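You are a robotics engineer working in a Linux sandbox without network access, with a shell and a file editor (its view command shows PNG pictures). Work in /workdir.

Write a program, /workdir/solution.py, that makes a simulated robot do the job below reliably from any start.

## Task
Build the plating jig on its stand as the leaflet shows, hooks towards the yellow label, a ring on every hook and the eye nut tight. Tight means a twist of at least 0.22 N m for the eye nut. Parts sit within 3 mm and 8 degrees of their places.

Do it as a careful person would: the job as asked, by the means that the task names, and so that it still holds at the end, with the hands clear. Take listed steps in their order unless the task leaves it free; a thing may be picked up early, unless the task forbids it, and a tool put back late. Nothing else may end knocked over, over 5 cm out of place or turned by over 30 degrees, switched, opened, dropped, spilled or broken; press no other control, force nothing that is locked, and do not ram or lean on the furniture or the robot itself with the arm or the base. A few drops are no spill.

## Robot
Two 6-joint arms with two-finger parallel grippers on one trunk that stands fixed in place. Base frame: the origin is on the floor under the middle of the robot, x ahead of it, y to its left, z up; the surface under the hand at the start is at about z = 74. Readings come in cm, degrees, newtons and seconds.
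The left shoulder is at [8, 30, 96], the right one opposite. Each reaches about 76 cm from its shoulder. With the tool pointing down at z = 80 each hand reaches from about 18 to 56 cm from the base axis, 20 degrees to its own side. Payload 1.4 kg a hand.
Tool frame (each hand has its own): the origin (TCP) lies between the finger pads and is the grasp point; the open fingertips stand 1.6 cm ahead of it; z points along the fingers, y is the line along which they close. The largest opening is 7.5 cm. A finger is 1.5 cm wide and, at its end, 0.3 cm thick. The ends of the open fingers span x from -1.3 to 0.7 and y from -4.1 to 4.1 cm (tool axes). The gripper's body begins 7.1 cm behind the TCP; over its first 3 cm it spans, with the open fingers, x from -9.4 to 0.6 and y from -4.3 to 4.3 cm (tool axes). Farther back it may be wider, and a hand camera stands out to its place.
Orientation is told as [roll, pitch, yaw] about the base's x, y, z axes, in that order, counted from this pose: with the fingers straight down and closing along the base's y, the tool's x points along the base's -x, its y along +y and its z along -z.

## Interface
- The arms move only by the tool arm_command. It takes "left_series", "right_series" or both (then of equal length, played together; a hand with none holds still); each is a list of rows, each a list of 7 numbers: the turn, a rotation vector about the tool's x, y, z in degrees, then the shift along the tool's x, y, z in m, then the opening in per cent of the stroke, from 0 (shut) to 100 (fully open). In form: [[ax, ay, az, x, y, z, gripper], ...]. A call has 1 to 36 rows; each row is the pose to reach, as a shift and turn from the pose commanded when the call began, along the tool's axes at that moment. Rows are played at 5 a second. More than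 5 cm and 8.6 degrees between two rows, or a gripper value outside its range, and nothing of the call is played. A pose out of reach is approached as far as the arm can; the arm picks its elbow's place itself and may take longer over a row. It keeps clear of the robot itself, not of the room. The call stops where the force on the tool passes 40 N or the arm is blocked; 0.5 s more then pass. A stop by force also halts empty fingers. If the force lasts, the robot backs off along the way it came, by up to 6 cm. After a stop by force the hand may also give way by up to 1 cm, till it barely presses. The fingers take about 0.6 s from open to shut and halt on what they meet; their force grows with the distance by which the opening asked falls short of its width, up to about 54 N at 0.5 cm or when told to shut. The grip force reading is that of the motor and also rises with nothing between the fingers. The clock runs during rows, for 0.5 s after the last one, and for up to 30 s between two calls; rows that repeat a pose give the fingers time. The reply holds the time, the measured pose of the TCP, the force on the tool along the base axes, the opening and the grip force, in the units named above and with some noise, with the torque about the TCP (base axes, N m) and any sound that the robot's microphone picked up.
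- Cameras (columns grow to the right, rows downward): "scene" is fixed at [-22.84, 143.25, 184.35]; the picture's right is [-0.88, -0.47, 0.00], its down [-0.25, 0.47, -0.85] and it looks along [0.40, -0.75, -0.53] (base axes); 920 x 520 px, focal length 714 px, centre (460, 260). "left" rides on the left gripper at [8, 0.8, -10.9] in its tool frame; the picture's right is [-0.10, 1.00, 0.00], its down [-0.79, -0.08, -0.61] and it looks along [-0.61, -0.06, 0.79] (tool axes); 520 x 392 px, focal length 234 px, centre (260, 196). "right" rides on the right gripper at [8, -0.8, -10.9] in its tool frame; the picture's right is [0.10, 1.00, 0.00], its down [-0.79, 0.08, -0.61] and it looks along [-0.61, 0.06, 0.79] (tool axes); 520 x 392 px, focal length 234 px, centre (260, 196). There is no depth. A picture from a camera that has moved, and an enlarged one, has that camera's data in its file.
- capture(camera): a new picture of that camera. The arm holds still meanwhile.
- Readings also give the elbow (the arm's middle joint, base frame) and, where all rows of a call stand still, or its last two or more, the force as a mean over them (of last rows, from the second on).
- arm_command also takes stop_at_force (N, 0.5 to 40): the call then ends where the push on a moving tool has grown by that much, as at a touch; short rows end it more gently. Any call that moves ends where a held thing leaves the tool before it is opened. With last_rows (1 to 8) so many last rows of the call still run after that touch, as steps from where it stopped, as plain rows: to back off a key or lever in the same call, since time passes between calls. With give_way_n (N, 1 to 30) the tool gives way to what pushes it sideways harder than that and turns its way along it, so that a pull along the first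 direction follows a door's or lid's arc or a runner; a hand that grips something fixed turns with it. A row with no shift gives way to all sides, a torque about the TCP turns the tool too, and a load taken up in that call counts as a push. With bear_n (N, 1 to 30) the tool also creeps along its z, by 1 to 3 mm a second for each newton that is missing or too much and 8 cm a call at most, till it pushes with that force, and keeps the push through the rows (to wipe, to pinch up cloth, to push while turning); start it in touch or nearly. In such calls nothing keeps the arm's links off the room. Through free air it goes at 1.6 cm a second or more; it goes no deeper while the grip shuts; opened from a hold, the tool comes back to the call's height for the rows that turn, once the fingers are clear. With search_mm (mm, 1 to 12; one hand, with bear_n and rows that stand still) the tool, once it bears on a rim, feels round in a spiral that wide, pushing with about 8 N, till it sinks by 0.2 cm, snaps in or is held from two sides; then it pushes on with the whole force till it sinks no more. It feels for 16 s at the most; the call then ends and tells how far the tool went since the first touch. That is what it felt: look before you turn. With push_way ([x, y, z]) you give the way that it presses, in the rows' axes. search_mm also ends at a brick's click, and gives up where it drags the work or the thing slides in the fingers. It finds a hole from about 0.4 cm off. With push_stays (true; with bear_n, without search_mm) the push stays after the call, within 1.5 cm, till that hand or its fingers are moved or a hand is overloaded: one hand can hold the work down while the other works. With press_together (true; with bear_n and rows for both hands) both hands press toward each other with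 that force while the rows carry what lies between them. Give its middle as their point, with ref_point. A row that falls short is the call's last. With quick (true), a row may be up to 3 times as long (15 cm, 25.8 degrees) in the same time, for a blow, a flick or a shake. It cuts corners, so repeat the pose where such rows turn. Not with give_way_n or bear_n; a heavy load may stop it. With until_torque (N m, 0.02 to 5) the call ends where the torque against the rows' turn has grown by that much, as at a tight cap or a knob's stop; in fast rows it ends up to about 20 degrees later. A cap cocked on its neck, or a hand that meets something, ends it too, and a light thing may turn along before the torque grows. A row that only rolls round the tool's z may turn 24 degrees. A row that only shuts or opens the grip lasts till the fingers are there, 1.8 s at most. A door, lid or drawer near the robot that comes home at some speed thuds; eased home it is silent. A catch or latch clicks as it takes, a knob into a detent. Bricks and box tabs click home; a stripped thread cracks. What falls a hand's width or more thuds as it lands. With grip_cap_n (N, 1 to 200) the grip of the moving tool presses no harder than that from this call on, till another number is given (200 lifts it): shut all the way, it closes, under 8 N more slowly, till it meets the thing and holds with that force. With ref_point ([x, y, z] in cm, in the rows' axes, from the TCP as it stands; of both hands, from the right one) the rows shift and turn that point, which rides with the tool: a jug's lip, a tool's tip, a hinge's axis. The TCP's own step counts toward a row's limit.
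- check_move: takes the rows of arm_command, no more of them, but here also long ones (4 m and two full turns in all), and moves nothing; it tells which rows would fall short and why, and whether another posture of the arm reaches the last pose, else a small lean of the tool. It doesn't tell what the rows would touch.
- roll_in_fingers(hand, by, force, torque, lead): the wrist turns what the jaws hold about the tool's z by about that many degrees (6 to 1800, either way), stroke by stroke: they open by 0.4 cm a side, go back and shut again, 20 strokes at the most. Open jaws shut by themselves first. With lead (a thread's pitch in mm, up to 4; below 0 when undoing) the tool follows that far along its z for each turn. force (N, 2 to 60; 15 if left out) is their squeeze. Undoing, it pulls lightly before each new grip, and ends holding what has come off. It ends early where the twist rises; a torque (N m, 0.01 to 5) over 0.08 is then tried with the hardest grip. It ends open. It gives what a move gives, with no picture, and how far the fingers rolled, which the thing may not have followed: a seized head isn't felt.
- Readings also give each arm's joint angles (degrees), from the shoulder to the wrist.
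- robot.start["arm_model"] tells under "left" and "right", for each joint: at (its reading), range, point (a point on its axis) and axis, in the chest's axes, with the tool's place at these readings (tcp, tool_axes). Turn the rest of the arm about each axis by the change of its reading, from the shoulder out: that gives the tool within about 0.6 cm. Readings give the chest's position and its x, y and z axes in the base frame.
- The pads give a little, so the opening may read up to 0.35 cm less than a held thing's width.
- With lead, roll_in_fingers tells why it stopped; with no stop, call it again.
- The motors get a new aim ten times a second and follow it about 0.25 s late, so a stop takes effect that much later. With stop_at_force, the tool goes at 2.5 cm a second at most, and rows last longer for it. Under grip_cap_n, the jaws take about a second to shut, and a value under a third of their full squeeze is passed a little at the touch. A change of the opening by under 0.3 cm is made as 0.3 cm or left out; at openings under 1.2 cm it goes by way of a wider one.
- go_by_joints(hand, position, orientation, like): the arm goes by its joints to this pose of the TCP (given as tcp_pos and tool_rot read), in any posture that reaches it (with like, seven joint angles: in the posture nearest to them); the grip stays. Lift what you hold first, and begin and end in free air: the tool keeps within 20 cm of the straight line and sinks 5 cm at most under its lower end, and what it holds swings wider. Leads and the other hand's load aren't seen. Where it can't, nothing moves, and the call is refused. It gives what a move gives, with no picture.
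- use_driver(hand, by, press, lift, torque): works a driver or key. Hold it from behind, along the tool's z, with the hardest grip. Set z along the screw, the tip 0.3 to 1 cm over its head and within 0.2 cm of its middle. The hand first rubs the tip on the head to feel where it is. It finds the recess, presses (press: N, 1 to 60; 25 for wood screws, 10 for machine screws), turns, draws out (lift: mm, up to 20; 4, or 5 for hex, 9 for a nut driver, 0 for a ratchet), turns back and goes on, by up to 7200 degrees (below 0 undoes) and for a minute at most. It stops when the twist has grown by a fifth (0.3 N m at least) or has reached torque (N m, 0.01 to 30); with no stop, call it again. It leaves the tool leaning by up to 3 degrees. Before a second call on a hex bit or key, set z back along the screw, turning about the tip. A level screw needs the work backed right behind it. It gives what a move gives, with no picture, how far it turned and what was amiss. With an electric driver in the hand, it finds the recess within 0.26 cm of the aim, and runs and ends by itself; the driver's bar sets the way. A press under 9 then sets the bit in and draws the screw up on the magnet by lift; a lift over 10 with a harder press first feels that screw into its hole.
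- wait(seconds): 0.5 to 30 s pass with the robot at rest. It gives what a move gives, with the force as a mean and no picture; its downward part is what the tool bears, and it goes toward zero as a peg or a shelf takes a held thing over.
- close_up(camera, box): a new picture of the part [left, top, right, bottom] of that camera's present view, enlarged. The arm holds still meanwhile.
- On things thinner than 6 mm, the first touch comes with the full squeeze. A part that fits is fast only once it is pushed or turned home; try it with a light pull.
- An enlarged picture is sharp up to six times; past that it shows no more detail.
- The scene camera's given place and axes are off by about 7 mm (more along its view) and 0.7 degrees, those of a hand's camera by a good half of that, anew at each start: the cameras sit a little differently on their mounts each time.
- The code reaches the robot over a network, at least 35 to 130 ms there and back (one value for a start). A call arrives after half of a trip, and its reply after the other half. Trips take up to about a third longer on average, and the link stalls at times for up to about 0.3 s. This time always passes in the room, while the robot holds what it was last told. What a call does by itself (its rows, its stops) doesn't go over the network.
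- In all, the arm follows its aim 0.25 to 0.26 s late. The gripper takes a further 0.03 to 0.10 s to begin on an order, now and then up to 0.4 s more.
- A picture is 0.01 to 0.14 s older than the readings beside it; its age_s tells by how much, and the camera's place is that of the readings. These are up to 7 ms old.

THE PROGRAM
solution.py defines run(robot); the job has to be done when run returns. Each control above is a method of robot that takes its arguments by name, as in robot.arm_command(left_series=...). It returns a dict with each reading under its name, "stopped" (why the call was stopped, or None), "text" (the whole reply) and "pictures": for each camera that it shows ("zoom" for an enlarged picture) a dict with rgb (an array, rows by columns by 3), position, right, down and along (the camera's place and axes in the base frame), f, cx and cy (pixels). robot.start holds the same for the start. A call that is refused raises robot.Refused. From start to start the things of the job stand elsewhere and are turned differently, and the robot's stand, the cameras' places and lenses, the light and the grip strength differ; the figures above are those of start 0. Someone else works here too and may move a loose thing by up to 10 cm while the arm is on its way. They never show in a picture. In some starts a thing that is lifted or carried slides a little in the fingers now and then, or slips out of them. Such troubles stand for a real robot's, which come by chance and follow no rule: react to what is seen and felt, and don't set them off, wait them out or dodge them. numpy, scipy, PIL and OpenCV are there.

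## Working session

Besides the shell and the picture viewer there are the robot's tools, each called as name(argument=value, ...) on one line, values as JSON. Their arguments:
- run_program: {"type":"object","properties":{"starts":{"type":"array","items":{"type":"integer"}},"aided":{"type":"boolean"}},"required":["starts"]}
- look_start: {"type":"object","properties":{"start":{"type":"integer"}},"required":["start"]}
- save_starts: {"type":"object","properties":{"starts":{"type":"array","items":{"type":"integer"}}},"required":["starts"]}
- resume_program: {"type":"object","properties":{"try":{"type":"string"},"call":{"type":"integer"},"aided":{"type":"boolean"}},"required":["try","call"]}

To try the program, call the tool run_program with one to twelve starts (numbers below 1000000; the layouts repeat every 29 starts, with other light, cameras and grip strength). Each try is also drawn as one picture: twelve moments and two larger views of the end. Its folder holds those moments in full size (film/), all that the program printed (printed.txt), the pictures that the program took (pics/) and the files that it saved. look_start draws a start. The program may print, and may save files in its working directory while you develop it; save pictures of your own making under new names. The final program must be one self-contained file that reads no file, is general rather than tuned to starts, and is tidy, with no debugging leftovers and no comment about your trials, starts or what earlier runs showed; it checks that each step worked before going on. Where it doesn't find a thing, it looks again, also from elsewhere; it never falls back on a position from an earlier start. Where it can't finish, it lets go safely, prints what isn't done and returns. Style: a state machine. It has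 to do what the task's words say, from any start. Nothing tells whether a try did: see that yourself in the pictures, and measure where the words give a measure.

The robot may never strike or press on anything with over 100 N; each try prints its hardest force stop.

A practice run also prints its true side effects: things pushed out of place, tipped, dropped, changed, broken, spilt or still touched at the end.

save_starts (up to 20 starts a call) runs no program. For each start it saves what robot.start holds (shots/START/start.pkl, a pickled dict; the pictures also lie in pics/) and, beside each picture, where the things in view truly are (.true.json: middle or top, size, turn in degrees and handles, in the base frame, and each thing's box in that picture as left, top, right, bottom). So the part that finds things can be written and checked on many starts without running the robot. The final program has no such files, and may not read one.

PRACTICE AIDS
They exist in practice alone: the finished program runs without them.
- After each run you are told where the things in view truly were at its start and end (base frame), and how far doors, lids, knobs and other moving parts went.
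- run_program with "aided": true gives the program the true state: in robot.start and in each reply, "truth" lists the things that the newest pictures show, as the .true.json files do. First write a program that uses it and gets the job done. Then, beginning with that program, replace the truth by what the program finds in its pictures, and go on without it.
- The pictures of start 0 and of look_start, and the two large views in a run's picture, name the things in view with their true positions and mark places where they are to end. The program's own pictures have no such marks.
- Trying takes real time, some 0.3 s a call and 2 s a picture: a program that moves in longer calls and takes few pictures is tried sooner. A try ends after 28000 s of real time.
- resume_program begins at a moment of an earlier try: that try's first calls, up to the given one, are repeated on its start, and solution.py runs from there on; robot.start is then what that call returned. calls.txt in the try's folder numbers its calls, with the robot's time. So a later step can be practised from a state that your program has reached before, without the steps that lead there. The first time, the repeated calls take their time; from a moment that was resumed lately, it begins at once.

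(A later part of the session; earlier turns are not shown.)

```bash
cd /workdir; sed -n 240,470p src/c_vision.py; cat /tmp/ld.py
```

```text
        return score
    return rate


def coarse_step(view, shape, T, others, prior):
    """Random search, within the prior, for the step that lays the outline on its borders in the picture."""
    origin = T[:3, 3]
    points, normals, paints = outline(view, shape, T, others)
    picked = RANDOM.permutation(len(points))[:130]
    if len(picked) < 8:
        return np.zeros(6)
    points, normals, paints = points[picked], normals[picked], paints[picked]
    root = np.linalg.cholesky(prior)
    slopes = view.slopes(points, normals, origin) @ root
    stiffness = slopes.T @ slopes / len(points)
    doubt = math.sqrt(np.trace(stiffness))
    if doubt < 1.0:
        return np.zeros(6)
    slim = shape.slim * view.focal / np.median(view.local(points)[:, 2])
    scale, kept = max(min(doubt / 1.5, slim), 1.5), 12
    if shape.pieces:
        rate = paint_rater(view, points, normals, paints, origin)
    else:
        rate, scale, kept = wire_rater(view, shape, T, others), min(scale, 4.0), 30
    tries = RANDOM.normal(size=(int(np.clip(400 * doubt / scale, 400, 2000)), 6)) * 1.3
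    tries[0] = 0
    for _ in range(4 + int(math.log2(scale))):
        best = tries[np.argsort(0.008 * (tries ** 2).sum(1) - rate(tries @ root.T, scale))[:kept]]
        jitter = np.linalg.cholesky(np.linalg.inv(3 * np.eye(6) + stiffness / (0.7 * scale) ** 2))
        tries = np.vstack([best, np.repeat(best, 20, 0) + RANDOM.normal(size=(20 * kept, 6)) @ jitter.T])
        scale = max(scale * 0.6, 1.5)
    return root @ best[0]


class Fit:
    """A shape's outline fitted to a picture, starting from a pose T with a prior on steps about its origin.

    The shape's own errors put a floor under the result's certainty, most of all along the line of sight.
    """

    def __init__(self, view, shape, T, others, prior):
        origin, self.quality, self.count, self.surprise = T[:3, 3], 0.0, 0, 0.0
        floor = spread(0.01, 0.1) + np.pad(np.outer(*[0.01 * (origin - view.eye)] * 2), (0, 3))
        self.step, self.pose = coarse_step(view, shape, T, others, prior + floor), T
        certainty = np.linalg.inv(prior + floor)
        for reach in (5, 4, 3, 2) if shape.pieces else (3, 3, 2):
            place = stepped(T, self.step, origin)
            points, normals, paints = outline(view, shape, place, others, 5.0)
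            self.count = len(points)
            if self.count < 10:
                return
            pixels, sharp, (offsets, score) = view.project(points), np.isin(paints, SHARP), np.zeros((2, self.count))
            if sharp.any():
                offsets[sharp], score[sharp] = find_sharp_edges(view, pixels[sharp], normals[sharp], reach)
            if not sharp.all():
                offsets[~sharp], score[~sharp] = find_edges(view, pixels[~sharp], normals[~sharp], paints[~sharp], reach)
            slopes = np.c_[view.slopes(points, normals, place[:3, 3]), np.ones(self.count)]
            noise = np.hypot(0.4, shape.rough * view.focal / view.local(points)[:, 2])
            base = np.zeros((7, 7))
            base[:6, :6], base[6, 6] = certainty, 1 / (0.7 * np.median(noise)) ** 2
            change = np.zeros(7)
            for _ in range(4):
                miss = offsets - slopes @ change
                trust = (score > 0.2) / (1 + (miss / np.maximum(0.5 * reach, 1.5 * noise)) ** 2) ** 2
                weights = trust / noise ** 2 * min(1.0, 30 / (trust.sum() + 1e-9))
                total = base + slopes.T @ (slopes * weights[:, None])
                change = np.linalg.solve(total, slopes.T @ (weights * offsets) - base @ np.r_[self.step, 0])
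            self.step = np.r_[self.step[:3] + change[:3],
                              rotation_vector(rotation(change[3:6]) @ rotation(self.step[3:]))]
        total = np.linalg.inv(np.linalg.inv(total)[:6, :6])
        self.pose, self.surprise = stepped(T, self.step, origin), self.step @ certainty @ self.step
        self.quality = np.mean((score > 0.2) & (np.abs(offsets - slopes @ change) < np.maximum(1.2, 1.5 * noise)))
        if not shape.pieces:
            inner = pixels - normals * 0.6 * shape.wire[1] * view.focal / view.local(points)[:, 2:]
            self.quality *= ramp(lookup(view.paint_map(shape.wire[2], 2), inner[None]).mean(), 0.1, 0.3)
        weight = 0.02 + 0.5 * ramp(self.quality, 0.45, 0.85) ** 2
        damping = weight * np.linalg.inv(np.eye(6) + weight * (total - certainty) @ floor)
        self.information, self.pull = damping @ (total - certainty), damping @ total @ self.step


# ---------------------------------------------------------------- what is believed about the poses

def skew(v):
    return np.array([[0, -v[2], v[1]], [v[2], 0, -v[0]], [-v[1], v[0], 0]])


class Belief:
    """Covariance of the errors of all frames, six numbers each."""

    def __init__(self):
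        self.frames, self.covariance = [], np.zeros((0, 0))

    def enrol(self, frame):
        frame.slots = slice(len(self.covariance), len(self.covariance) + 6)
        self.frames.append(frame)
        self.covariance = np.pad(self.covariance, (0, 6))

    def snapshot(self):
        return self.covariance.copy(), [(frame, dict(vars(frame))) for frame in self.frames]

    def restore(self, snapshot):
        self.covariance, self.frames = snapshot[0], [frame for frame, _ in snapshot[1]]
        for frame, state in snapshot[1]:
            vars(frame).update(state)

    def reset(self, frame, doubt):
        self.covariance[frame.slots] = self.covariance[:, frame.slots] = 0
        self.loosen(frame, doubt)

    def loosen(self, frame, doubt):
        self.covariance[frame.slots, frame.slots] += doubt

    def fade(self, frame, keep, doubt):
        """Lets a frame's offset fade towards zero and its covariance towards the given one."""
        frame.T = nudge(keep * step_of(frame.T))
        self.covariance[frame.slots] *= keep
        self.covariance[:, frame.slots] *= keep
        self.loosen(frame, doubt * (1 - keep ** 2))

    def relative(self, frame, reference, origin):
        """How the errors move a frame against another, about the origin, and the covariance of that."""
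        effect = frame.effect(origin) - reference.effect(origin)
        return effect, effect @ self.covariance @ effect.T + spread(0.01, 0.02)

    def absorb(self, frame, camera, fit):
        """Takes in a fit of a frame's pose against a camera."""
        T = frame.world()
        effect, prior = self.relative(frame, camera, T[:3, 3])
        posterior = np.linalg.inv(np.linalg.inv(prior) + fit.information)
        wanted = inverse(camera.world()) @ stepped(T, posterior @ fit.pull, T[:3, 3])
        gain = self.covariance @ effect.T @ np.linalg.inv(prior)
        self.covariance -= gain @ (prior - posterior) @ gain.T
        self.covariance = (self.covariance + self.covariance.T) / 2
        for _ in range(2 if np.linalg.norm(fit.step[3:]) > 0.02 else 1):
            goal, now = camera.world() @ wanted, frame.world()
            errors = gain @ np.r_[goal[:3, 3] - now[:3, 3], rotation_vector(goal[:3, :3] @ now[:3, :3].T)]
            for each in self.frames:
                each.correct(errors[each.slots])


class Frame:
    """An uncertain pose on a parent frame; None is the world."""

    kind = "hand"

    def __init__(self, belief, parent, T, doubt):
        self.belief = belief
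        belief.enrol(self)
        self.put(parent, T, doubt)

    def put(self, parent, T, doubt):
        self.parent, self.T = parent, T
        self.belief.reset(self, doubt)

    def world(self):
        return self.T if self.parent is None else self.parent.world() @ self.T

    def correct(self, errors):
        self.T = self.T @ nudge(errors)

    def own_effect(self, origin):
        T = self.world()
        R = T[:3, :3]
        return np.block([[R, skew(T[:3, 3] - origin) @ R], [np.zeros((3, 3)), R]])

    def effect(self, origin):
        """This frame's step about the origin, in world axes, per error of every frame."""
        effect = np.zeros((6, len(self.belief.covariance))) if self.parent is None else self.parent.effect(origin)
        effect[:, self.slots] = self.own_effect(origin)
        return effect


class Linkage(Frame):
    """An arm from its base to its tool; its errors are the offsets of the joint readings."""

    def __init__(self, belief, base, sign, reading):
        self.sign, self.offsets = sign, np.zeros(6)
        super().__init__(belief, base, np.eye(4), np.diag(np.radians([1.5, 1.0, 1.5, 2.0, 2.5, 3.0]) ** 2))
        self.read(reading)

    def read(self, reading):
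        self.reading = reading
        self.links = links(self.sign, reading + self.offsets)
        self.T = self.links[-1]

    def correct(self, errors):
        self.offsets = self.offsets + np.degrees(errors)
        self.read(self.reading)

    def own_effect(self, origin):
        base, senses = self.parent.world(), (-self.sign, 1, 1, 1, self.sign, self.sign)
        columns = []
        for link, axis, sense in zip(self.links, JOINT_AXES, senses):
            T = base @ link
            columns.append(np.r_[np.cross(T[:3, 3] - origin, T[:3, axis]), T[:3, axis]] * sense)
        return np.array(columns).T


class Thing(Frame):
    """A frame with a shape. Its slack tells how far it may have moved on its parent since it was last seen."""

    def __init__(self, belief, kind, parent, T, doubt):
        self.kind, self.shape, self.last_fit, self.tries = kind, SHAPES[kind], None, Counter()
        super().__init__(belief, parent, T, doubt)

    def put(self, parent, T, doubt, slack=None):
        super().put(parent, T, doubt)
        self.slack = doubt if slack is None else slack
        self.lost = self.sought = self.guessed = self.propped = False

    def lose(self, last_seen):
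        self.put(None, last_seen, spread(1.0, 10.0))
        self.lost = True

    def support(self):
        return "table" if self.parent is None else self.parent.kind

    def stir(self, share):
        self.belief.loosen(self, self.slack * share ** 2)

    def corners(self):
        return carry(self.world(), self.shape.corners)


def in_own_axes(doubt, T):
    """A covariance of steps in a parent's frame, as one of steps of the thing at T."""
    back = T[:3, :3].T
    adjoint = np.block([[back, -back @ skew(T[:3, 3])], [np.zeros((3, 3)), back]])
    return adjoint @ doubt @ adjoint.T
import sys,glob,pickle,os
src=''.join(open(f).read() for f in sorted(glob.glob('/workdir/src/*.py')))
__name__='sol'
exec(compile(src,'sol','exec'))
np.set_printoptions(precision=2,suppress=True,linewidth=200)
class Unp(pickle.Unpickler):
    def find_class(s,mod,name):
        if name=='Spy': return Dummy
        return globals()[name] if name in globals() and not mod.startswith(('numpy','scipy','builtins','collections')) else super().find_class(mod,name)
class Dummy: pass
def ck(run,n):
    b,_,_=Unp(open(f'/workdir/runs/{run}/ck{n:04d}.pkl','rb')).load()
    for t in b.bench.things: t.shape=SHAPES[t.kind]
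    return b
def stream(path):
    f=open(path,'rb')
    while True:
        try: yield pickle.load(f)
        except EOFError: return
def six(T): return step_of(T)*[1,1,1,57.296,57.296,57.296]
```

```bash
cd /workdir; cat src/b_shapes.py; cat dev/hooks.py; cat dev/x6.py dev/x9.py dev/x10.py
```

```text
# ---------------------------------------------------------------- shapes of the things

def block(xs, ys, zs):
    return np.array([[x, y, z] for x in xs for y in ys for z in zs], float)


def circle(radius, count, z=0.0):
    a = np.arange(count) * 2 * math.pi / count
    return np.c_[radius * np.cos(a), radius * np.sin(a), np.full(count, z)]


def drum(radius, low, high, count=32):
    return np.vstack([circle(radius, count, low), circle(radius, count, high)])


def upright_circle(radius, z=0.0):
    return circle(radius, 48)[:, [2, 0, 1]] + [0, 0, z]


def rounded_triangle(side, radius):
    """Centre line of a triangle in the y-z plane, apex up, about its centroid."""
    points = []
    for corner in (90, 210, 330):
        centre = side / math.sqrt(3) * np.array([math.cos(math.radians(corner)), math.sin(math.radians(corner))])
        arc = np.radians(corner + np.linspace(-60, 60, 5))
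        points += list(centre + radius * np.c_[np.cos(arc), np.sin(arc)])
        ahead = np.array([math.cos(math.radians(corner + 150)), math.sin(math.radians(corner + 150))])
        points += list(points[-1] + np.arange(1, 12)[:, None] / 12 * side * ahead)
    return np.c_[np.zeros(len(points)), points]


class Shape:
    """Painted convex pieces and at most one closed wire.

    slim is half the width of its thinnest telling part; rough is how far its outline may be misjudged.
    """

    def __init__(self, pieces=(), wire=None, slim=0.5, rough=0.02):
        self.pieces, self.wire, self.slim, self.rough = pieces, wire, slim, rough
        self.paints = np.array([paint for _, paint in pieces] + ([wire[2]] if wire else []))
        self.planes, self.first = np.zeros((0, 4)), []
        self.ends, self.faces, self.owner = np.zeros((0, 2, 3)), np.zeros((0, 2, 4)), np.zeros(0, int)
        for index, (points, _) in enumerate(pieces):
            hull = ConvexHull(points)
            self.first.append(len(self.planes))
            self.planes = np.vstack([self.planes, np.unique(hull.equations.round(5) + 0.0, axis=0)])
            creases = [(np.delete(corners, k), [face, other])
                       for face, (corners, others) in enumerate(zip(hull.simplices, hull.neighbors))
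                       for k, other in enumerate(others)
                       if other > face and hull.equations[face, :3] @ hull.equations[other, :3] < 0.9999]
            self.ends = np.vstack([self.ends, [points[corners] for corners, _ in creases]])
            self.faces = np.vstack([self.faces, [hull.equations[pair] for _, pair in creases]])
            self.owner = np.r_[self.owner, [index] * len(creases)]
        self.boxes = np.array([[points.min(0), points.max(0)] for points, _ in pieces]
                              + ([[wire[0].min(0) - wire[1], wire[0].max(0) + wire[1]]] if wire else []))
        self.corners = block(*np.array([self.boxes[:, 0].min(0), self.boxes[:, 1].max(0)]).T)
        self.middle = self.corners.mean(0)
        self.radius = np.linalg.norm(self.corners[0] - self.middle)

    def depths(self, eye, rays):
        """How far along each ray each part is met; infinite for a miss."""
        found = []
        if self.first:
            slope = rays @ self.planes[:, :3].T
            t = -(self.planes[:, :3] @ eye + self.planes[:, 3]) / np.where(np.abs(slope) < 1e-9, 1e-9, slope)
            enter = np.maximum.reduceat(np.where(slope < 0, t, -np.inf), self.first, 1)
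            leave = np.minimum.reduceat(np.where(slope >= 0, t, np.inf), self.first, 1)
            found.append(np.where((enter < leave) & (enter > 0), enter, np.inf))
        if self.wire:
            line, length = self.wire[0] - eye, np.linalg.norm(rays, axis=1, keepdims=True)
            along = rays / length @ line.T
            hit = ((line ** 2).sum(1) - along ** 2 < self.wire[1] ** 2) & (along > 0)
            found.append(np.where(hit, along, np.inf).min(1, keepdims=True) / length)
        return np.hstack(found)

    def distance(self, points):
        """Distance of points from the shape, never overstated; negative inside."""
        beyond = np.maximum(self.boxes[:, 0] - points[:, None], points[:, None] - self.boxes[:, 1])
        distance = np.linalg.norm(np.maximum(beyond, 0), axis=2) + np.minimum(beyond.max(2), 0)
        if self.first:
            faces = np.maximum.reduceat(points @ self.planes[:, :3].T + self.planes[:, 3], self.first, 1)
            distance[:, :len(self.first)] = np.maximum(distance[:, :len(self.first)], faces)
        if self.wire:
            distance[:, -1] = cdist(points, self.wire[0]).min(1) - self.wire[1]
        return distance.min(1)

    def rim(self, eye):
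        """The outline as seen from the eye: its segments, their outward directions and their parts.

        Glossy green shows no colour at a grazing angle; wood is told by the edges of its top.
        """
        grazing = 0.14 * (self.paints[self.owner] == "green") * np.linalg.norm(eye - self.ends.mean(1), axis=1)
        facing = self.faces[..., :3] @ eye + self.faces[..., 3] > grazing[:, None] * (self.faces[..., 2] > 0.9)
        top_of_wood = (self.faces[..., 2] > 0.9).any(1) & facing.any(1)
        on_rim = np.where(self.paints[self.owner] == "wood", top_of_wood, facing[:, 0] != facing[:, 1])
        ends, outward, owner = self.ends[on_rim], self.faces[on_rim, :, :3].sum(1), self.owner[on_rim]
        if self.wire:
            line = np.stack([self.wire[0], np.roll(self.wire[0], 1, 0)], 1)
            across = unit(np.cross(line[:, 1] - line[:, 0], line[:, 0] - eye))
            for side in (across, -across):
                ends = np.vstack([ends, line + self.wire[1] * side[:, None]])
                outward, owner = np.vstack([outward, side]), np.r_[owner, [len(self.first)] * len(line)]
        return ends, outward, owner


PLATE_TOP, POST_TOP, STUD_FOOT, STUD_TOP = 1.6, 24.0, 24.4, 26.2
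TUBE_LENGTH, HUB_HEIGHT, WASHER_HEIGHT, EYE_CENTRE = 6.0, 1.6, 0.5, 3.55
HOOK_PLACES = (-12.0, -4.0, 4.0, 12.0)
HOOK_PROFILE = ((-0.5, 1.04), (-1.59, 1.04), (-2.18, 0.42), (-2.88, 0.42), (-3.68, 1.28))
DIP_X, DIP_Z = -2.53, 0.42
SLOT_PITCH, ROW_PITCH, RACK_FLOOR, RACK_TOP = 4.2, 7.8, 0.94, 2.1


def bar_pieces():
    section = [(x * a, 0.74 + z * b) for x, z in ((0.52, 0.54), (0.45, 0.61)) for a in (1, -1) for b in (1, -1)]
    hub = [block((-half, half), (-half, half), zs) for half, zs in ((1.38, (0.09, 1.53)), (1.2, (0, HUB_HEIGHT)))]
    pieces = [(np.vstack(hub), "green")]
    pieces += [(np.array([(x, sign * y, z) for x, z in section for y in (1.4, 13.0)]), "green") for sign in (1, -1)]
    for place in HOOK_PLACES:
        for stretch in zip(HOOK_PROFILE, HOOK_PROFILE[1:]):
            corners = [(x, place + y, z - down) for x, z in stretch for y in (-0.28, 0.28) for down in (0, 0.27)]
            pieces.append((np.array(corners), "mirror"))
    return pieces


def rack_pieces():
    pieces = [(block((-8.47, 8.47), (-11.97, 11.97), (0, RACK_FLOOR)), "wood")]
    for slot in (np.arange(4) - 1.5) * SLOT_PITCH:
        pieces += [(block((slot + side * 0.32, slot + side * 0.84), (-11.2, 11.2), (RACK_FLOOR, RACK_TOP)), "wood")
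                   for side in (1, -1)]
    return pieces


@lru_cache(maxsize=None)
def hand_shape(opening):
    """Fingers and gripper body in the tool's frame."""
    pieces = [(block((-9.4, 0.6), (-4.5, 4.5), (-9.0, -7.1)), "gripper"),
              (drum(3.0, -19.0, -9.0, 8) - [HAND_OFFSET, 0, 0], "gripper")]
    stations = ((1.6, -0.55, 0.0, 0.22), (-1.5, -3.3, 0.0, 0.72), (-5.7, -7.0, 0.35, 2.7))
    for sign in (1, -1):
        for pair, paint in ((stations[:2], "finger"), (stations[1:], "gripper")):
            pieces.append((np.array([(x, sign * (opening / 2 + y), z) for z, back, inner, outer in pair
                                     for x in (back, 0.62) for y in (inner, outer)]), paint))
        pieces.append((block((-9.4, 0.62), sign * (opening / 2 + np.array([0.35, 2.7])), (-7.1, -5.7)), "gripper"))
    return Shape(pieces, slim=0.6)


SHAPES = {
    "stand": Shape([(block((-6, 6), (-8.5, 8.5), (0, PLATE_TOP)), "grey"),
                    (np.vstack([block((-0.6, 0.6), (-0.6, 0.6), (PLATE_TOP, POST_TOP)),
                                block((-0.4, 0.4), (-0.4, 0.4), (STUD_FOOT,))]), "copper"),
                    (np.vstack([drum(0.36, STUD_FOOT, STUD_TOP - 0.2, 16), circle(0.31, 16, STUD_TOP)]), "copper")],
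                   slim=0.6),
    "rack": Shape(rack_pieces(), slim=0.2, rough=0.04),
    "leaflet": Shape([(carry(turn("y", 30), block((0, 0.2), (-21, 21), (0, 30.7))), "paper")], slim=3.0, rough=0.3),
    "tube": Shape([(drum(1.4, -TUBE_LENGTH / 2, TUBE_LENGTH / 2), "yellow")], slim=1.0),
    "bar": Shape(bar_pieces(), slim=0.5),
    "washer": Shape([(drum(1.4, -WASHER_HEIGHT / 2, WASHER_HEIGHT / 2), "copper")], slim=0.4),
    "nut": Shape([(drum(1.2, 0, 1.4), "copper")]
                 + [(block((-0.25, 0.25), (0.58 * sign, 1.12 * sign), (1.4, 2.4)), "copper") for sign in (1, -1)],
                 wire=(upright_circle(1.35, EYE_CENTRE), 0.35, "copper"), slim=0.35),
    "large ring": Shape(wire=(upright_circle(2.16), 0.245, "steel"), slim=0.2, rough=0.03),
    "triangle ring": Shape(wire=(rounded_triangle(3.0, 0.65), 0.205, "steel"), slim=0.2, rough=0.03),
    "small ring": Shape(wire=(upright_circle(1.5), 0.2, "brass"), slim=0.2, rough=0.03),
}
STACK_KINDS = ("tube", "bar", "washer", "nut")
RING_KINDS = ("large ring", "triangle ring", "small ring")
RING_SLOTS = [(kind, shift((slot - 1.5) * SLOT_PITCH, (1 - row) * ROW_PITCH, RACK_FLOOR - SHAPES[kind].corners[0, 2]))
              for row, kind in enumerate(RING_KINDS) for slot in range(4)]
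LINK_SHAPES = {1: Shape([(block((-3, 3), (-3.3, 3.3), (-3, UPPER_ARM + 3)), "robot")]),
               2: Shape([(block((-3, FOREARM + 3), (-3.3, 3.3), (0, FOREARM_RISE + 3)), "robot")]),
               3: Shape([(block((-3, 7), (-3.3, 3.3), (-WRIST - 3, 3)), "robot")])}
POST = Shape(SHAPES["stand"].pieces[1:])
JIG = Shape([(block((-6, 2.5), (-14.5, 14.5), (0, 25.5)), "unknown")])
CAMERA = Shape([(block((7, 10.5), (-2.5, 2.5), (-13.6, -10.2)), "robot"),
                (block((0, 7), (-1, 1), (-13, -11)), "robot")])
TRUNK = Shape([(block((-20, 12), (-47, 47), (-22, -9)), "robot"), (block((-20, 10), (-47, 47), (-9, -4)), "robot"),
               (block((-20, -4), (-6, 6), (-4, 70)), "robot")])
FOG = Shape([(block((0, 60), (-70, 70), (0, 27)), "unknown")])
MIST = Shape([(block((18, 100), (-70, 110), (0, 7)), "unknown")])


@lru_cache(maxsize=None)
def hand_balls(sign):
    """Balls that fill the shut hand, in the tool's frame: centre, radius, extra room wanted, and way of opening."""
    rows = ((1.45, (-0.45, 0.45), 0.12, 0.17, 0), (0.7, (-1.1, -0.35, 0.38), 0.18, 0.22, 0),
            (-0.3, (-1.9, -0.8, 0.3), 0.27, 0.3, 0), (-1.5, (-2.9, -1.3, 0.25), 0.37, 0.4, 0.1),
            (-3.0, (-4.0, -2.0, -0.1), 0.8, 0.7, 0.1), (-4.7, (-5.2, -2.8, -0.4), 1.25, 1.0, 0.2),
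            (-6.4, (-8.2, -5.4, -2.8, -0.5), 1.5, 1.2, 0.2))
    balls = [(x, side * y, z, radius, room, side) for z, xs, y, radius, room in rows for x in xs for side in (1, -1)]
    balls += [(x, y, -8.05, 1.1, 0.2, 0) for x in (-8.5, -5.8, -3.0, -0.4) for y in (-3.5, -1.75, 0, 1.75, 3.5)]
    balls += [(-HAND_OFFSET, 0, -11.5, 3.3, 0.5, 0), (-HAND_OFFSET, 0, -HAND, 3.8, 0.8, 0), (2, 0, -12, 0.9, 0.3, 0),
              (5, 0, -12, 0.9, 0.3, 0), (8.8, 0.8 * sign, -11.9, 1.7, 0.2, 0)]
    return np.array(balls)


ARM_BALLS = {1: np.array([(0, 0, z, 4.2, 1.0) for z in (14, 20, UPPER_ARM)]),
             2: np.array([(x, 0, FOREARM_RISE, 3.8, 1.0) for x in (4, 9, 14, 19, FOREARM)]),
             3: np.array([(4, 0, -WRIST, 3.3, 1.0)])}


@lru_cache(maxsize=None)
def load_balls(kind):
    """Balls that fill a carried thing, in its own frame."""
    if kind == "bar":
        balls = [(0, y, 0.75, 0.7) for y in np.linspace(-12.4, 12.4, 19)] + [(0, 0, 0.8, 0.8)]
        balls += [(x, y, 0.7, 0.65) for y in HOOK_PLACES for x in (-1.8, -3.1)]
    elif kind == "tube":
        balls = [(0, 0, z, 1.4) for z in (-1.6, 0, 1.6)]
    elif kind == "nut":
        balls = [(0, 0, 1.2, 1.2), (0, 0, EYE_CENTRE, 1.7)]
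    elif kind == "washer":
        balls = [(*point, 0.25) for point in circle(1.15, 8)]
    else:
        balls = [(*point, SHAPES[kind].wire[1]) for point in SHAPES[kind].wire[0][::3]]
    return np.c_[balls, np.zeros((len(balls), 2))]


# ================= practice hooks =================
import pickle, time, os, sys, traceback, types
np.set_printoptions(precision=2, suppress=True, linewidth=200)
class OutOfTime(BaseException): pass
import signal
def _alarm(*a): raise OutOfTime()
try: signal.signal(signal.SIGVTALRM,_alarm);signal.setitimer(signal.ITIMER_VIRTUAL,900)
except Exception: pass
class Dev: limit=1500; n=0; calls=0; t=0; pend=None; verbose=True; log=None; stop=None
def six(T): return step_of(T)*[1,1,1,57.296,57.296,57.296]
def say(*a):
    if Dev.log is None: Dev.log=open('log.txt','w')
    print(f'[{Dev.t:.0f}s c{Dev.calls}]',*a,flush=True,file=Dev.log)
_print=print
def print(*a,**k):
    if 'file' not in k: say('!!',*a);_print(f'[{Dev.t:.0f}s]',*a,flush=True)
    else: _print(*a,**k)
class Spy:
    def __init__(s,robot): s.r=robot;s.start=robot.start;s.Refused=robot.Refused
    def __getstate__(s): return {}
    def __getattr__(s,name):
        if name.startswith('__') or name=='r': raise AttributeError(name)
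        f=getattr(s.r,name)
        def call(**kw):
            if Dev.t>Dev.limit or Dev.calls>Dev.limit*1.2 or time.process_time()>900: raise OutOfTime()
            r=f(**kw);Dev.calls+=1;Dev.t=r.get('time',Dev.t)
            if r.get('truth') and r.get('pictures'): pickle.dump((Dev.calls,Dev.t,getattr(Dev,'state',''),r['truth']),open('truths.pkl','ab'))
            if getattr(Dev,'watch',0) and name=='arm_command':
                pickle.dump((Dev.calls,Dev.t,getattr(Dev,'state',''),s.r.capture(camera='scene').get('truth')),open('truths.pkl','ab'))
            if r.get('stopped'): say('STOPPED',r['stopped'])
            for line in r.get('text','').split('\n'):
                if any(w in line.lower() for w in('sound','heard','microphone','out of reach')): say('  >>',line)
            return r
        return call
def flush_picture():
    if Dev.pend is None: return
    view,name,marks=Dev.pend;Dev.pend=None
    im=np.ascontiguousarray(view.rgb[:,:,::-1].astype(np.uint8))
    for px,col in marks:
        for p in px: cv2.rectangle(im,(int(p[0]),int(p[1])),(int(p[0]),int(p[1])+1),col,-1)
    cv2.imwrite(name,np.ascontiguousarray(im[::-1,::-1]),[1,88])
_picture=Hand.picture
def picture(self,box=None):
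    flush_picture();v=_picture(self,box);Dev.n+=1;v.n=Dev.n;v.side=self.side;v.call=Dev.calls;Dev.pend=(v,f'o{Dev.n:03d}.jpg',[]);return v
Hand.picture=picture
_fit=Bench.fit
def fit(self,view,thing,*a,**k):
    if self.surveyed and getattr(Dev,'keep',0):
        view.refresh();T=thing.world()
        pickle.dump(dict(call=view.call,n=view.n,kind=thing.kind,camera=view.camera,cast=view.cast,T=T,prior=self.belief.relative(thing,view.frame,T[:3,3])[1],slack=thing.slack,
            things=[(t.kind,t.world()) for t in self.things if t is not thing and not t.lost],hands=[(h.width,h.frames(h.joints)) for h in self.hands],held=any(h.load is thing for h in self.hands)),open('fits.pkl','ab'))
    r=_fit(self,view,thing,*a,**k);f=thing.last_fit
    if r is not None:
        if Dev.pend and Dev.pend[0] is view:
            view.refresh();Dev.pend[2].append((view.project(outline(view,thing.shape,thing.world(),self.hiders(thing),7)[0]),(255,0,255) if r else (0,0,255)))
    if Dev.verbose and (self.surveyed or (thing.kind not in RING_KINDS and r is not None)): say(f'  p{view.n} {view.side[0]} f{view.focal:.0f} {thing.kind} {"ok" if r else "NO"} q{f.quality:.2f} n{f.count} s{f.surprise:.0f}',f.step*[1,1,1,57.3,57.3,57.3])
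    return r
Bench.fit=fit
_steer=Hand.steer
def steer(self,goals,free=True,**o):
    before=self.joints.copy();r=_steer(self,goals,free,**o);T=self.frames(goals[-1])[-1]
    pickle.dump(dict(side=self.side,call=Dev.calls,state=getattr(Dev,'state',''),ran=r,free=free,goals=np.array(goals),before=before,aim=self.aim.copy(),reading=self.reading.copy(),joints=self.joints.copy(),heading=self.heading.copy(),lag=self.lag.copy(),
        load=self.load and (self.load.kind,self.load.T),ft=self.reply[self.side+'_ft_force']+self.reply[self.side+'_wrist_torque']),open('moves.pkl','ab'))
    say(f'  mv {self.side[0]} {len(goals)} at',self.pose()[:3,3],'miss',self.miss(T),f'{apart(self.pose(),T)[1]:.1f} F',self.reply[self.side+'_ft_force'],'w',self.width,self.reply[self.side+'_grasp_force']);return r
Hand.steer=steer
_grip=Hand.grip
def grip(self,*a,**k):
    r=_grip(self,*a,**k);say('  grip',a,r,self.reply[self.side+'_grasp_force']);return r
Hand.grip=grip
def report(bench):
    for t in bench.things:
        if t.kind not in RING_KINDS: say(t.kind,six(t.world()),'LOST'*t.lost)
    for h in bench.hands: say(h.side,h.linkage.offsets,six(h.base.T),'lag',h.lag.T.ravel(),'cast',h.cast)
def checkpoint(b,name):
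    m=types.ModuleType(__name__);m.__dict__.update(globals());old=sys.modules.get(__name__);sys.modules[__name__]=m
    for h in b.bench.hands: h.reply={k:v for k,v in h.reply.items() if k!='pictures'}
    pickle.dump((b,Dev.calls,Dev.n),open(name,'wb'))
    if old is not None: sys.modules[__name__]=old
class Unp(pickle.Unpickler):
    def find_class(s,mod,name): return globals()[name] if name in globals() and not mod.startswith(('numpy','scipy','builtins','collections')) else super().find_class(mod,name)
def restore(name,robot):
    b,Dev.calls,Dev.n=Unp(open(name,'rb')).load()
    for h in b.bench.hands: h.robot=robot
    for t in b.bench.things: t.shape=SHAPES[t.kind]
    return b
def traced(name):
    f=getattr(Builder,name)
    def g(self):
        say(f'== {name}',f'cpu {time.process_time():.0f}');Dev.state=name
        if name in('choose',):
            checkpoint(self,f'ck{Dev.calls:04d}.pkl')
            if not getattr(Dev,'rep',0): Dev.rep=1;report(self.bench)
            if getattr(Dev,'only',None): self.berths=[b for k,b in enumerate(self.berths) if k in Dev.only];Dev.only=None
            if Dev.stop and Dev.stop(self): return None
        try: r=f(self)
        except Trouble: raise
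        except Exception: print('BUG',traceback.format_exc());raise
        if r is not None and r.__name__=='reach':
            p=self.plan;say('  plan',p.hand.side,p.thing.kind,p.thing.world()[:3,3],'z',(p.thing.world()@p.grasp)[:3,2],'cost %.2f'%p.hold.cost,'w',p.hold.width,'to',(p.berth.base()@p.berth.rest)[:3,3])
        return r
    g.__name__=name;setattr(Builder,name,g)
for _n in 'survey search choose rethink give_up reach grasp lift pull offer part_hands bring thread slide hang unhook review seat set_down put_aside release check check_ring face_nut wind tighten inspect recover finish'.split():
    if hasattr(Builder,_n): traced(_n)
def final_truth(robot,b):
    out={}
    for cam in ('scene','left','right'):
        t=robot.capture(camera=cam).get('truth')
        if not t: return
        out[cam]=t
    pickle.dump((out,[(t.kind,t.support(),t.world(),t.T,t.lost) for t in b.bench.things]),open('truth.pkl','wb'))
def go(robot,ck=None,state='survey'):
    try:
        robot=Spy(robot);b=Builder(robot) if ck is None else restore(ck,robot)
        if state!='survey': b.survey=getattr(b,state)
        b.run()
        report(b.bench)
        final_truth(robot.r,b)
    except OutOfTime: _print('OUT OF TIME')
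    finally: flush_picture()
def run(robot):
    Dev.keep=1;Dev.limit=2000
    go(robot)
def run(robot):
    Dev.keep=1;Dev.limit=1000;Dev.watch=1
    Dev.stop=lambda b:Dev.calls>460
    go(robot,'/workdir/runs/024_start142/ck0283.pkl','choose')
def drive(b,state):
    for _ in range(40):
        try: state=state()
        except Trouble as t:
            print(state.__name__,t);state=b.recover
        if state is None or state.__name__=='choose': return
def true_of(tr,ring):
    bar=[x for x in tr if x['name']=='hook bar' and abs(x['centre'][2]-90)<0.4]
    c=[x for x in tr if x['name']==ring.kind and x['centre'][2]>80]
    if not bar or not c: return None
    x=min(c,key=lambda x:abs(x['centre'][1]-bar[0]['centre'][1]-ring.T[1,3]))
    if abs(x['centre'][1]-bar[0]['centre'][1]-ring.T[1,3])>2: return None
    return f"yaw {(x['yaw']-bar[0]['yaw']+90)%180-90:+.0f} t{x['tilt']} bar {bar[0]['yaw']+90:+.0f}"
def rv(ring): return np.degrees(rotation_vector(ring.T[:3,:3])).round(0)
def run(robot):
    global ASKEW
    Dev.keep=1;Dev.limit=3000;ASKEW=100
    raw=robot;robot=Spy(robot);last={}
    for nm in ('capture','close_up'):
        def mk(nm):
            f=getattr(robot,nm)
            def g(**k):
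                r=f(**k);last['t']=r.get('truth') or [];return r
            return g
        setattr(robot,nm,mk(nm))
    b=restore('/workdir/runs/024_start142/ck0283.pkl',robot)
    globals()['checkpoint']=lambda *a:None
    hooks=b.next_berths()
    def views(ring,berth,tag):
        _print(tag,int(berth.rest[1,3]),b.plan.hand.side,'check',rv(ring),true_of(last['t'],ring),flush=True)
        hand=b.plan.hand.partner
        for name,el,az in (('high',(48,66),(-20,20)),('side',(10,35),np.sort(-hand.sign*np.array([40,60])))):
            if b.bench.go_and_see(hand,ring.corners(),(20,32),el,az,[berth.anchor,ring],alone=True):
                ring.put(berth.anchor,berth.rest,spread(0.25,0.1,0.08,5,4,12));berth.anchor.stir(0.3)
                ok=b.bench.look_at(hand,ring)
                _print('      ',name,np.round(bearing(ring.world()[:3,3]-hand.camera.world()[:3,3])),ok,f'q{ring.last_fit.quality:.2f}',rv(ring),true_of(last['t'],ring),flush=True)
    try:
        for x in hooks: x.way[-1,2,3]=0.6
        for k in range(8):
            if any(x.thing is None for x in hooks):
                drive(b,b.choose)
                if b.plan.berth.thing is not None: views(b.plan.thing,b.plan.berth,'first h0.6')
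        for h in (0.9,0.2,0.6):
            for x in hooks:
                x.way[-1,2,3]=h;b.plan=b.planner.direct([x.thing],[x])
                if b.plan is None: _print('no plan');continue
                drive(b,b.reach)
                if x.thing is not None: views(x.thing,x,f'again h{h}')
        bar=hooks[0].anchor;hand=b.bench.hands[0]
        for h in b.bench.hands: b.bench.park(h)
        T=bar.world()@shift(0,8,0.5)@pointing(-90,20)@shift(0,0,-1.6);hand.opening=3.2
        b.bench.travel(hand,T@shift(z=-5));hand.line(T,0.2,free=False);hand.grip(2.0)
        for dx in (1.2,1.8,2.4,3.0,0,-1.2,-1.8,-2.4,-3.0,0):
            hand.line(shift(dx)@T,0.1,free=False);robot.capture(camera='scene')
            _print('push',dx,hand.miss(T).round(2),hand.reply['left_ft_force'],[(x['yaw'],x['tilt']) for x in last['t'] if x['name']=='hook bar'],flush=True)
    except OutOfTime: _print('OUT OF TIME')
    finally: flush_picture()
```

```bash
cd /workdir; ls runs | tail -30; ls runs/027_start160 | head -30; ls runs/027_start160/pics | head; grep -c '== ' runs/027_*/log.txt; grep -n '!!' runs/027_start160/log.txt | head -40; ls /tmp/*.py
```

```text
022_start139
022_start140
022_start141
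023_start0
024_start142
024_start143
024_start144
024_start145
024_start146
024_start147
024_start148
024_start149
024_start150
024_start151
024_start152
024_start153
025_start142
026_start142
027_start154
027_start155
027_start156
027_start157
027_start158
027_start159
027_start160
027_start161
027_start162
027_start163
027_start164
027_start165
calls.txt
ck0038.pkl
ck0067.pkl
ck0085.pkl
ck0114.pkl
ck0152.pkl
ck0177.pkl
ck0204.pkl
ck0236.pkl
ck0238.pkl
ck0239.pkl
ck0240.pkl
ck0243.pkl
ck0269.pkl
ck0271.pkl
ck0280.pkl
ck0290.pkl
ck0303.pkl
ck0313.pkl
ck0323.pkl
ck0337.pkl
ck0365.pkl
ck0390.pkl
ck0433.pkl
ck0436.pkl
ck0440.pkl
ck0465.pkl
ck0490.pkl
ck0500.pkl
ck0510.pkl
000_left.json
000_left.png
000_right.json
000_right.png
000_scene.json
000_scene.png
008_left.json
008_left.png
009_zoom.json
009_zoom.png
runs/027_start154/log.txt:221
runs/027_start155/log.txt:302
runs/027_start156/log.txt:254
runs/027_start157/log.txt:258
runs/027_start158/log.txt:264
runs/027_start159/log.txt:270
runs/027_start160/log.txt:272
runs/027_start161/log.txt:292
runs/027_start162/log.txt:287
runs/027_start163/log.txt:307
runs/027_start164/log.txt:248
runs/027_start165/log.txt:293
199:[214s c134] !! hang: the large ring did not go over its hook
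441:[482s c271] !! reach: the bar is not as it was seen
454:[497s c278] !! grasp: the bar is not between the fingers
470:[514s c288] !! grasp: the bar is not between the fingers
488:[533s c300] !! grasp: the bar is not between the fingers
504:[552s c311] !! grasp: the bar is not between the fingers
663:[735s c405] !! reach: the triangle ring is not as it was seen
675:[749s c411] !! reach: a pose is out of reach
718:[815s c436] !! reach: the triangle ring does not show before the hand
828:[939s c497] !! grasp: the fingers did not get round the triangle ring
843:[953s c507] !! grasp: the fingers did not get round the triangle ring
858:[971s c517] !! grasp: the fingers did not get round the triangle ring
874:[989s c530] !! grasp: the fingers did not get round the triangle ring
1044:[1202s c637] !! grasp: the bar is not between the fingers
1061:[1219s c647] !! grasp: the bar is not between the fingers
1080:[1237s c658] !! grasp: the bar is not between the fingers
1096:[1255s c669] !! grasp: the bar is not between the fingers
1112:[1273s c679] !! grasp: the bar is not between the fingers
1128:[1291s c689] !! grasp: the bar is not between the fingers
1147:[1312s c701] !! grasp: the bar is not between the fingers
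1184:[1349s c724] !! Not done: 1 x bar, 1 x washer, 1 x nut
/tmp/a.py
/tmp/by.py
/tmp/c.py
/tmp/ck.py
/tmp/d14.py
/tmp/d5.py
/tmp/dbg.py
/tmp/dn.py
/tmp/dn2.py
/tmp/e1.py
/tmp/e2.py
/tmp/e3.py
/tmp/e4.py
/tmp/e5.py
/tmp/f.py
/tmp/g.py
/tmp/g1.py
/tmp/g10.py
/tmp/g2.py
/tmp/g3.py
/tmp/g4.py
/tmp/g5.py
/tmp/g6.py
/tmp/g7.py
/tmp/g8.py
/tmp/g9.py
/tmp/h.py
/tmp/hg.py
/tmp/k.py
/tmp/k1.py
/tmp/k2.py
/tmp/ld.py
/tmp/m1.py
/tmp/mock_src10881.py
/tmp/mock_src11078.py
/tmp/mock_src11079.py
/tmp/mock_src11216.py
/tmp/mock_src11217.py
/tmp/mock_src11243.py
/tmp/mock_src11244.py
/tmp/mock_src11411.py
/tmp/mock_src11429.py
/tmp/mock_src11432.py
/tmp/mock_src11487.py
/tmp/mock_src11506.py
/tmp/mock_src11545.py
/tmp/mock_src11546.py
/tmp/mock_src11574.py
/tmp/mock_src11616.py
/tmp/mock_src11657.py
/tmp/mock_src11675.py
/tmp/mock_src11695.py
/tmp/mock_src11696.py
/tmp/mock_src13125.py
/tmp/mock_src13328.py
/tmp/mock_src13331.py
/tmp/mock_src13356.py
/tmp/mock_src13357.py
/tmp/mock_src3659.py
/tmp/mock_src3676.py
/tmp/mock_src3698.py
/tmp/mock_src4115.py
/tmp/mock_src4412.py
/tmp/mock_src4428.py
/tmp/mock_src4490.py
/tmp/mock_src4510.py
/tmp/mock_src5677.py
/tmp/mock_src5678.py
/tmp/mock_src5700.py
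/tmp/mock_src5701.py
/tmp/mock_src6002.py
/tmp/mock_src8280.py
/tmp/mock_src8281.py
/tmp/mock_src8309.py
/tmp/mock_src8433.py
/tmp/mock_src8455.py
/tmp/mock_src8456.py
/tmp/mock_src8477.py
/tmp/mock_src8499.py
/tmp/mock_src8500.py
/tmp/mock_src9096.py
/tmp/mv.py
/tmp/n1.py
/tmp/nt.py
/tmp/off_src.py
/tmp/op.py
/tmp/p1.py
/tmp/pb.py
/tmp/pf.py
/tmp/pr.py
/tmp/pr2.py
/tmp/q1.py
/tmp/q2.py
/tmp/q3.py
/tmp/q4.py
/tmp/r.py
/tmp/r1.py
/tmp/r10.py
/tmp/r2.py
/tmp/r3.py
/tmp/r4.py
/tmp/r5.py
/tmp/r6.py
/tmp/r7.py
/tmp/r8.py
/tmp/r9.py
/tmp/sw.py
/tmp/sy.py
/tmp/tr.py
/tmp/tr2.py
/tmp/tw.py
/tmp/ty.py
/tmp/wn.py
```

```bash
cd /workdir; grep -n 'bar' runs/027_start160/log.txt | head -70
```

```text
18:[19s c17]   p11 l f794 bar ok q0.92 n168 s0 [ 0.3  -0.16 -0.3  -0.03  0.07 -0.5 ]
21:[23s c19]   p12 l f234 bar ok q0.95 n60 s13 [ 1.2  -0.16  0.78  0.17 -0.66  0.3 ]
22:[23s c20]   p13 l f942 bar ok q0.91 n232 s0 [-0.08 -0.06  0.01 -0.16 -0.14  0.  ]
25:[27s c22]   p14 l f234 bar ok q0.95 n62 s1 [-0.38  0.03  0.35 -0.07 -0.05  0.11]
26:[27s c22]   p14 l f234 bar ok q0.93 n61 s0 [ 0.06  0.02 -0.12 -0.12 -0.07 -0.05]
29:[30s c24]   p15 l f234 bar ok q0.97 n68 s1 [-0.11  0.01  0.29  0.07 -0.07 -0.07]
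30:[30s c24]   p15 l f234 bar ok q0.98 n66 s0 [-0.05 -0.02  0.09  0.03 -0.01  0.1 ]
33:[38s c30]   p19 r f1168 bar NO q0.51 n105 s10 [-0.56 -0.74 -0.99  0.67  8.09 -0.16]
34:[38s c31]   p20 r f1168 bar NO q0.60 n94 s12 [ 0.2   4.28 -0.39 -0.56  3.05 -0.18]
35:[38s c32]   p21 r f1159 bar NO q0.56 n100 s13 [-0.89 -2.49 -1.29  0.55  8.17 -0.68]
36:[38s c38]   p27 r f1159 bar ok q0.74 n98 s19 [-0.97 -1.64 -1.75  0.76 10.67 -0.46]
46:[38s c38] bar [  59.37   44.8    74.01   -0.     -0.02 -158.77] 
47:[38s c38] bar [46.58 57.88 74.   -0.03 -0.01 11.98] 
48:[38s c38] bar [30.24 47.28 74.    0.01  0.02 -2.34] 
97:[92s c67]   plan left bar [59.1  44.96 74.  ] z [ 0.47  0.18 -0.87] cost 0.20 w 2.8 to [34.64 46.55 74.  ]
101:[109s c71]   p38 l f302 bar ok q0.93 n197 s3 [-0.23  0.39  0.18 -0.24 -0.19 -0.32]
104:[111s c73]   p39 l f234 bar ok q0.93 n162 s1 [-0.06  0.02  0.07 -0.15 -0.06 -0.1 ]
111:[122s c79]   p40 l f234 bar ok q0.91 n155 s3 [ 0.2   0.1   0.1   0.34 -0.47  0.75]
115:[127s c81]   p41 l f234 bar ok q0.85 n133 s1 [ 0.07 -0.02 -0.05  0.33  1.41  0.04]
121:[133s c85]   p42 l f307 bar ok q0.94 n188 s0 [ 0.27  0.05  0.09  0.15 -0.03 -0.21]
123:[133s c85]   plan left bar [46.27 58.21 74.  ] z [ 0.72  0.15 -0.68] cost 0.20 w 2.8 to [48.76 24.23 81.71]
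126:[136s c87]   p43 l f234 bar ok q0.97 n136 s0 [ 0.02  0.25  0.08  0.12 -0.04 -0.27]
129:[138s c89]   p44 l f234 bar ok q0.92 n144 s0 [ 0.01  0.02 -0.01  0.09  0.04  0.17]
134:[144s c93]   p45 l f234 bar ok q0.92 n155 s1 [ 0.09  0.02  0.06  0.11 -0.08  0.36]
140:[153s c97]   p46 l f721 bar ok q0.79 n272 s2 [-0.26 -0.    0.02 -0.11  0.67 -0.17]
142:[153s c98]   p47 r f1159 bar ok q0.81 n308 s3 [-0.21 -0.49  0.16  0.35  0.14 -1.39]
145:[155s c100]   p48 l f710 bar ok q0.76 n278 s1 [-0.17  0.01  0.03 -0.01 -0.01  0.07]
147:[155s c101]   p49 r f1159 bar ok q0.82 n324 s2 [-0.08 -0.21 -0.11 -0.23  0.21  0.13]
164:[182s c114]   p50 l f234 bar ok q0.91 n127 s4 [ 0.23 -0.05  0.09  0.07  0.29  0.13]
185:[204s c126]   p54 l f453 bar ok q0.86 n250 s0 [-0.05 -0.02  0.04 -0.08  0.6  -0.18]
186:[204s c127]   p55 l f736 bar ok q0.84 n140 s0 [-0.03 -0.    0.01  0.05 -0.08  0.15]
189:[204s c128]   p56 r f1065 bar ok q0.60 n311 s3 [ 0.07 -0.58  0.24 -1.31 -0.48 -3.24]
190:[204s c129]   p57 r f450 bar ok q0.83 n87 s4 [-0.16 -0.01  0.01  0.03  0.28  0.67]
195:[214s c133]   p58 l f770 bar ok q0.86 n179 s1 [-0.21  0.01 -0.05  1.12  0.09  0.43]
197:[214s c134]   p59 r f448 bar NO q0.47 n34 s2 [ 0.09  0.14  0.43  0.1  -0.33  0.01]
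208:[222s c139]   p60 l f456 bar ok q0.88 n253 s0 [-0.08  0.03  0.    0.08  0.29  0.25]
209:[222s c140]   p61 l f739 bar ok q0.84 n134 s0 [ 0.    0.   -0.    0.07 -0.08  0.21]
212:[222s c141]   p62 r f996 bar ok q0.71 n309 s13 [-0.01 -0.22  0.1  -0.9  -0.34 -1.75]
213:[222s c142]   p63 r f436 bar ok q0.87 n91 s1 [-0.   -0.15  0.02 -0.04  0.04 -0.2 ]
218:[232s c146]   p64 l f769 bar ok q0.83 n181 s0 [-0.03 -0.11 -0.07  0.23 -0.01  0.33]
220:[232s c147]   p65 r f451 bar ok q0.53 n40 s2 [-0.01 -0.12  0.39  0.36 -0.23 -0.17]
228:[240s c151]   p66 l f954 bar ok q0.82 n160 s1 [ 0.04  0.   -0.04  0.   -0.3   0.22]
230:[240s c152]   p67 r f698 bar ok q0.51 n61 s2 [ 0.04 -0.33  0.12 -0.05  0.57 -0.2 ]
253:[276s c165]   p71 r f462 bar ok q0.90 n226 s0 [-0.03 -0.02  0.01  0.12  0.65 -0.23]
254:[276s c166]   p72 r f783 bar ok q0.91 n141 s1 [-0.17 -0.02  0.04 -0.04  0.03  0.08]
257:[276s c167]   p73 l f472 bar ok q0.84 n209 s19 [ 0.3   0.13  0.15 -0.41  1.    0.28]
258:[276s c168]   p74 l f429 bar ok q0.83 n173 s1 [ 0.01  0.04  0.04 -0.11  0.03  0.07]
262:[284s c171]   p75 r f818 bar ok q0.85 n178 s1 [-0.2  -0.03  0.05  0.09  0.04 -0.03]
264:[284s c172]   p76 l f430 bar ok q0.78 n171 s1 [-0.05 -0.09  0.09  0.45 -1.79  0.33]
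272:[291s c176]   p77 r f1004 bar ok q0.93 n165 s1 [-0.12 -0.01  0.04 -0.48  0.96 -0.4 ]
274:[291s c177]   p78 l f550 bar ok q0.79 n169 s2 [ 0.19  0.06 -0.14  0.09 -0.48  0.38]
298:[322s c191]   p82 l f633 bar ok q0.93 n99 s1 [ 0.16  0.04 -0.15 -0.24 -0.54 -0.28]
299:[322s c192]   p83 l f1168 bar ok q0.82 n157 s1 [-0.15 -0.03  0.09  0.26 -0.46  0.52]
302:[322s c193]   p84 r f463 bar ok q0.80 n223 s5 [-0.14 -0.    0.02 -0.3   0.5  -0.63]
303:[322s c194]   p85 r f400 bar ok q0.75 n166 s2 [-0.06 -0.15 -0.01  0.01  0.26 -0.04]
308:[331s c198]   p86 l f1157 bar ok q0.79 n159 s0 [-0.03  0.01  0.02  0.37 -0.49  0.65]
310:[331s c199]   p87 r f455 bar ok q0.71 n178 s1 [-0.05 -0.04  0.08 -0.18  0.18 -0.24]
318:[338s c203]   p88 l f1159 bar ok q0.79 n213 s1 [ 0.02  0.01  0.01  0.25 -0.04  0.46]
320:[338s c204]   p89 r f664 bar ok q0.66 n180 s2 [ 0.13 -0.03  0.25 -0.1  -0.08 -0.47]
344:[378s c218]   p93 r f552 bar ok q0.88 n193 s0 [ 0.02 -0.03  0.02  0.03 -0.1   0.16]
345:[378s c219]   p94 r f954 bar ok q0.81 n177 s0 [ 0.01 -0.01 -0.01  0.    0.01  0.02]
348:[378s c220]   p95 l f320 bar ok q0.94 n180 s6 [ 0.06  0.    0.16 -0.03  0.03  0.19]
349:[378s c221]   p96 l f476 bar ok q0.94 n203 s0 [-0.03 -0.01  0.07 -0.07 -0.21 -0.07]
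352:[378s c222]   p97 r f548 bar ok q0.86 n191 s0 [-0.01 -0.    0.   -0.02  0.01  0.  ]
353:[378s c223]   p98 r f935 bar ok q0.86 n173 s0 [-0.03 -0.01  0.01 -0.01  0.12 -0.01]
356:[378s c224]   p99 l f322 bar ok q0.92 n181 s1 [ 0.01 -0.01  0.03 -0.02 -0.09  0.06]
357:[378s c225]   p100 l f453 bar ok q0.94 n200 s0 [ 0.    0.    0.01 -0.05 -0.16 -0.04]
363:[399s c230]   p101 r f907 bar ok q0.79 n225 s1 [ 0.08 -0.14 -0.15 -0.04  0.3  -0.14]
365:[399s c231]   p102 l f453 bar ok q0.77 n135 s1 [-0.04 -0.12  0.13 -0.16 -0.29 -0.02]
373:[406s c235]   p103 r f1090 bar ok q0.86 n249 s0 [-0.01  0.03  0.03  0.01  0.09  0.02]
```

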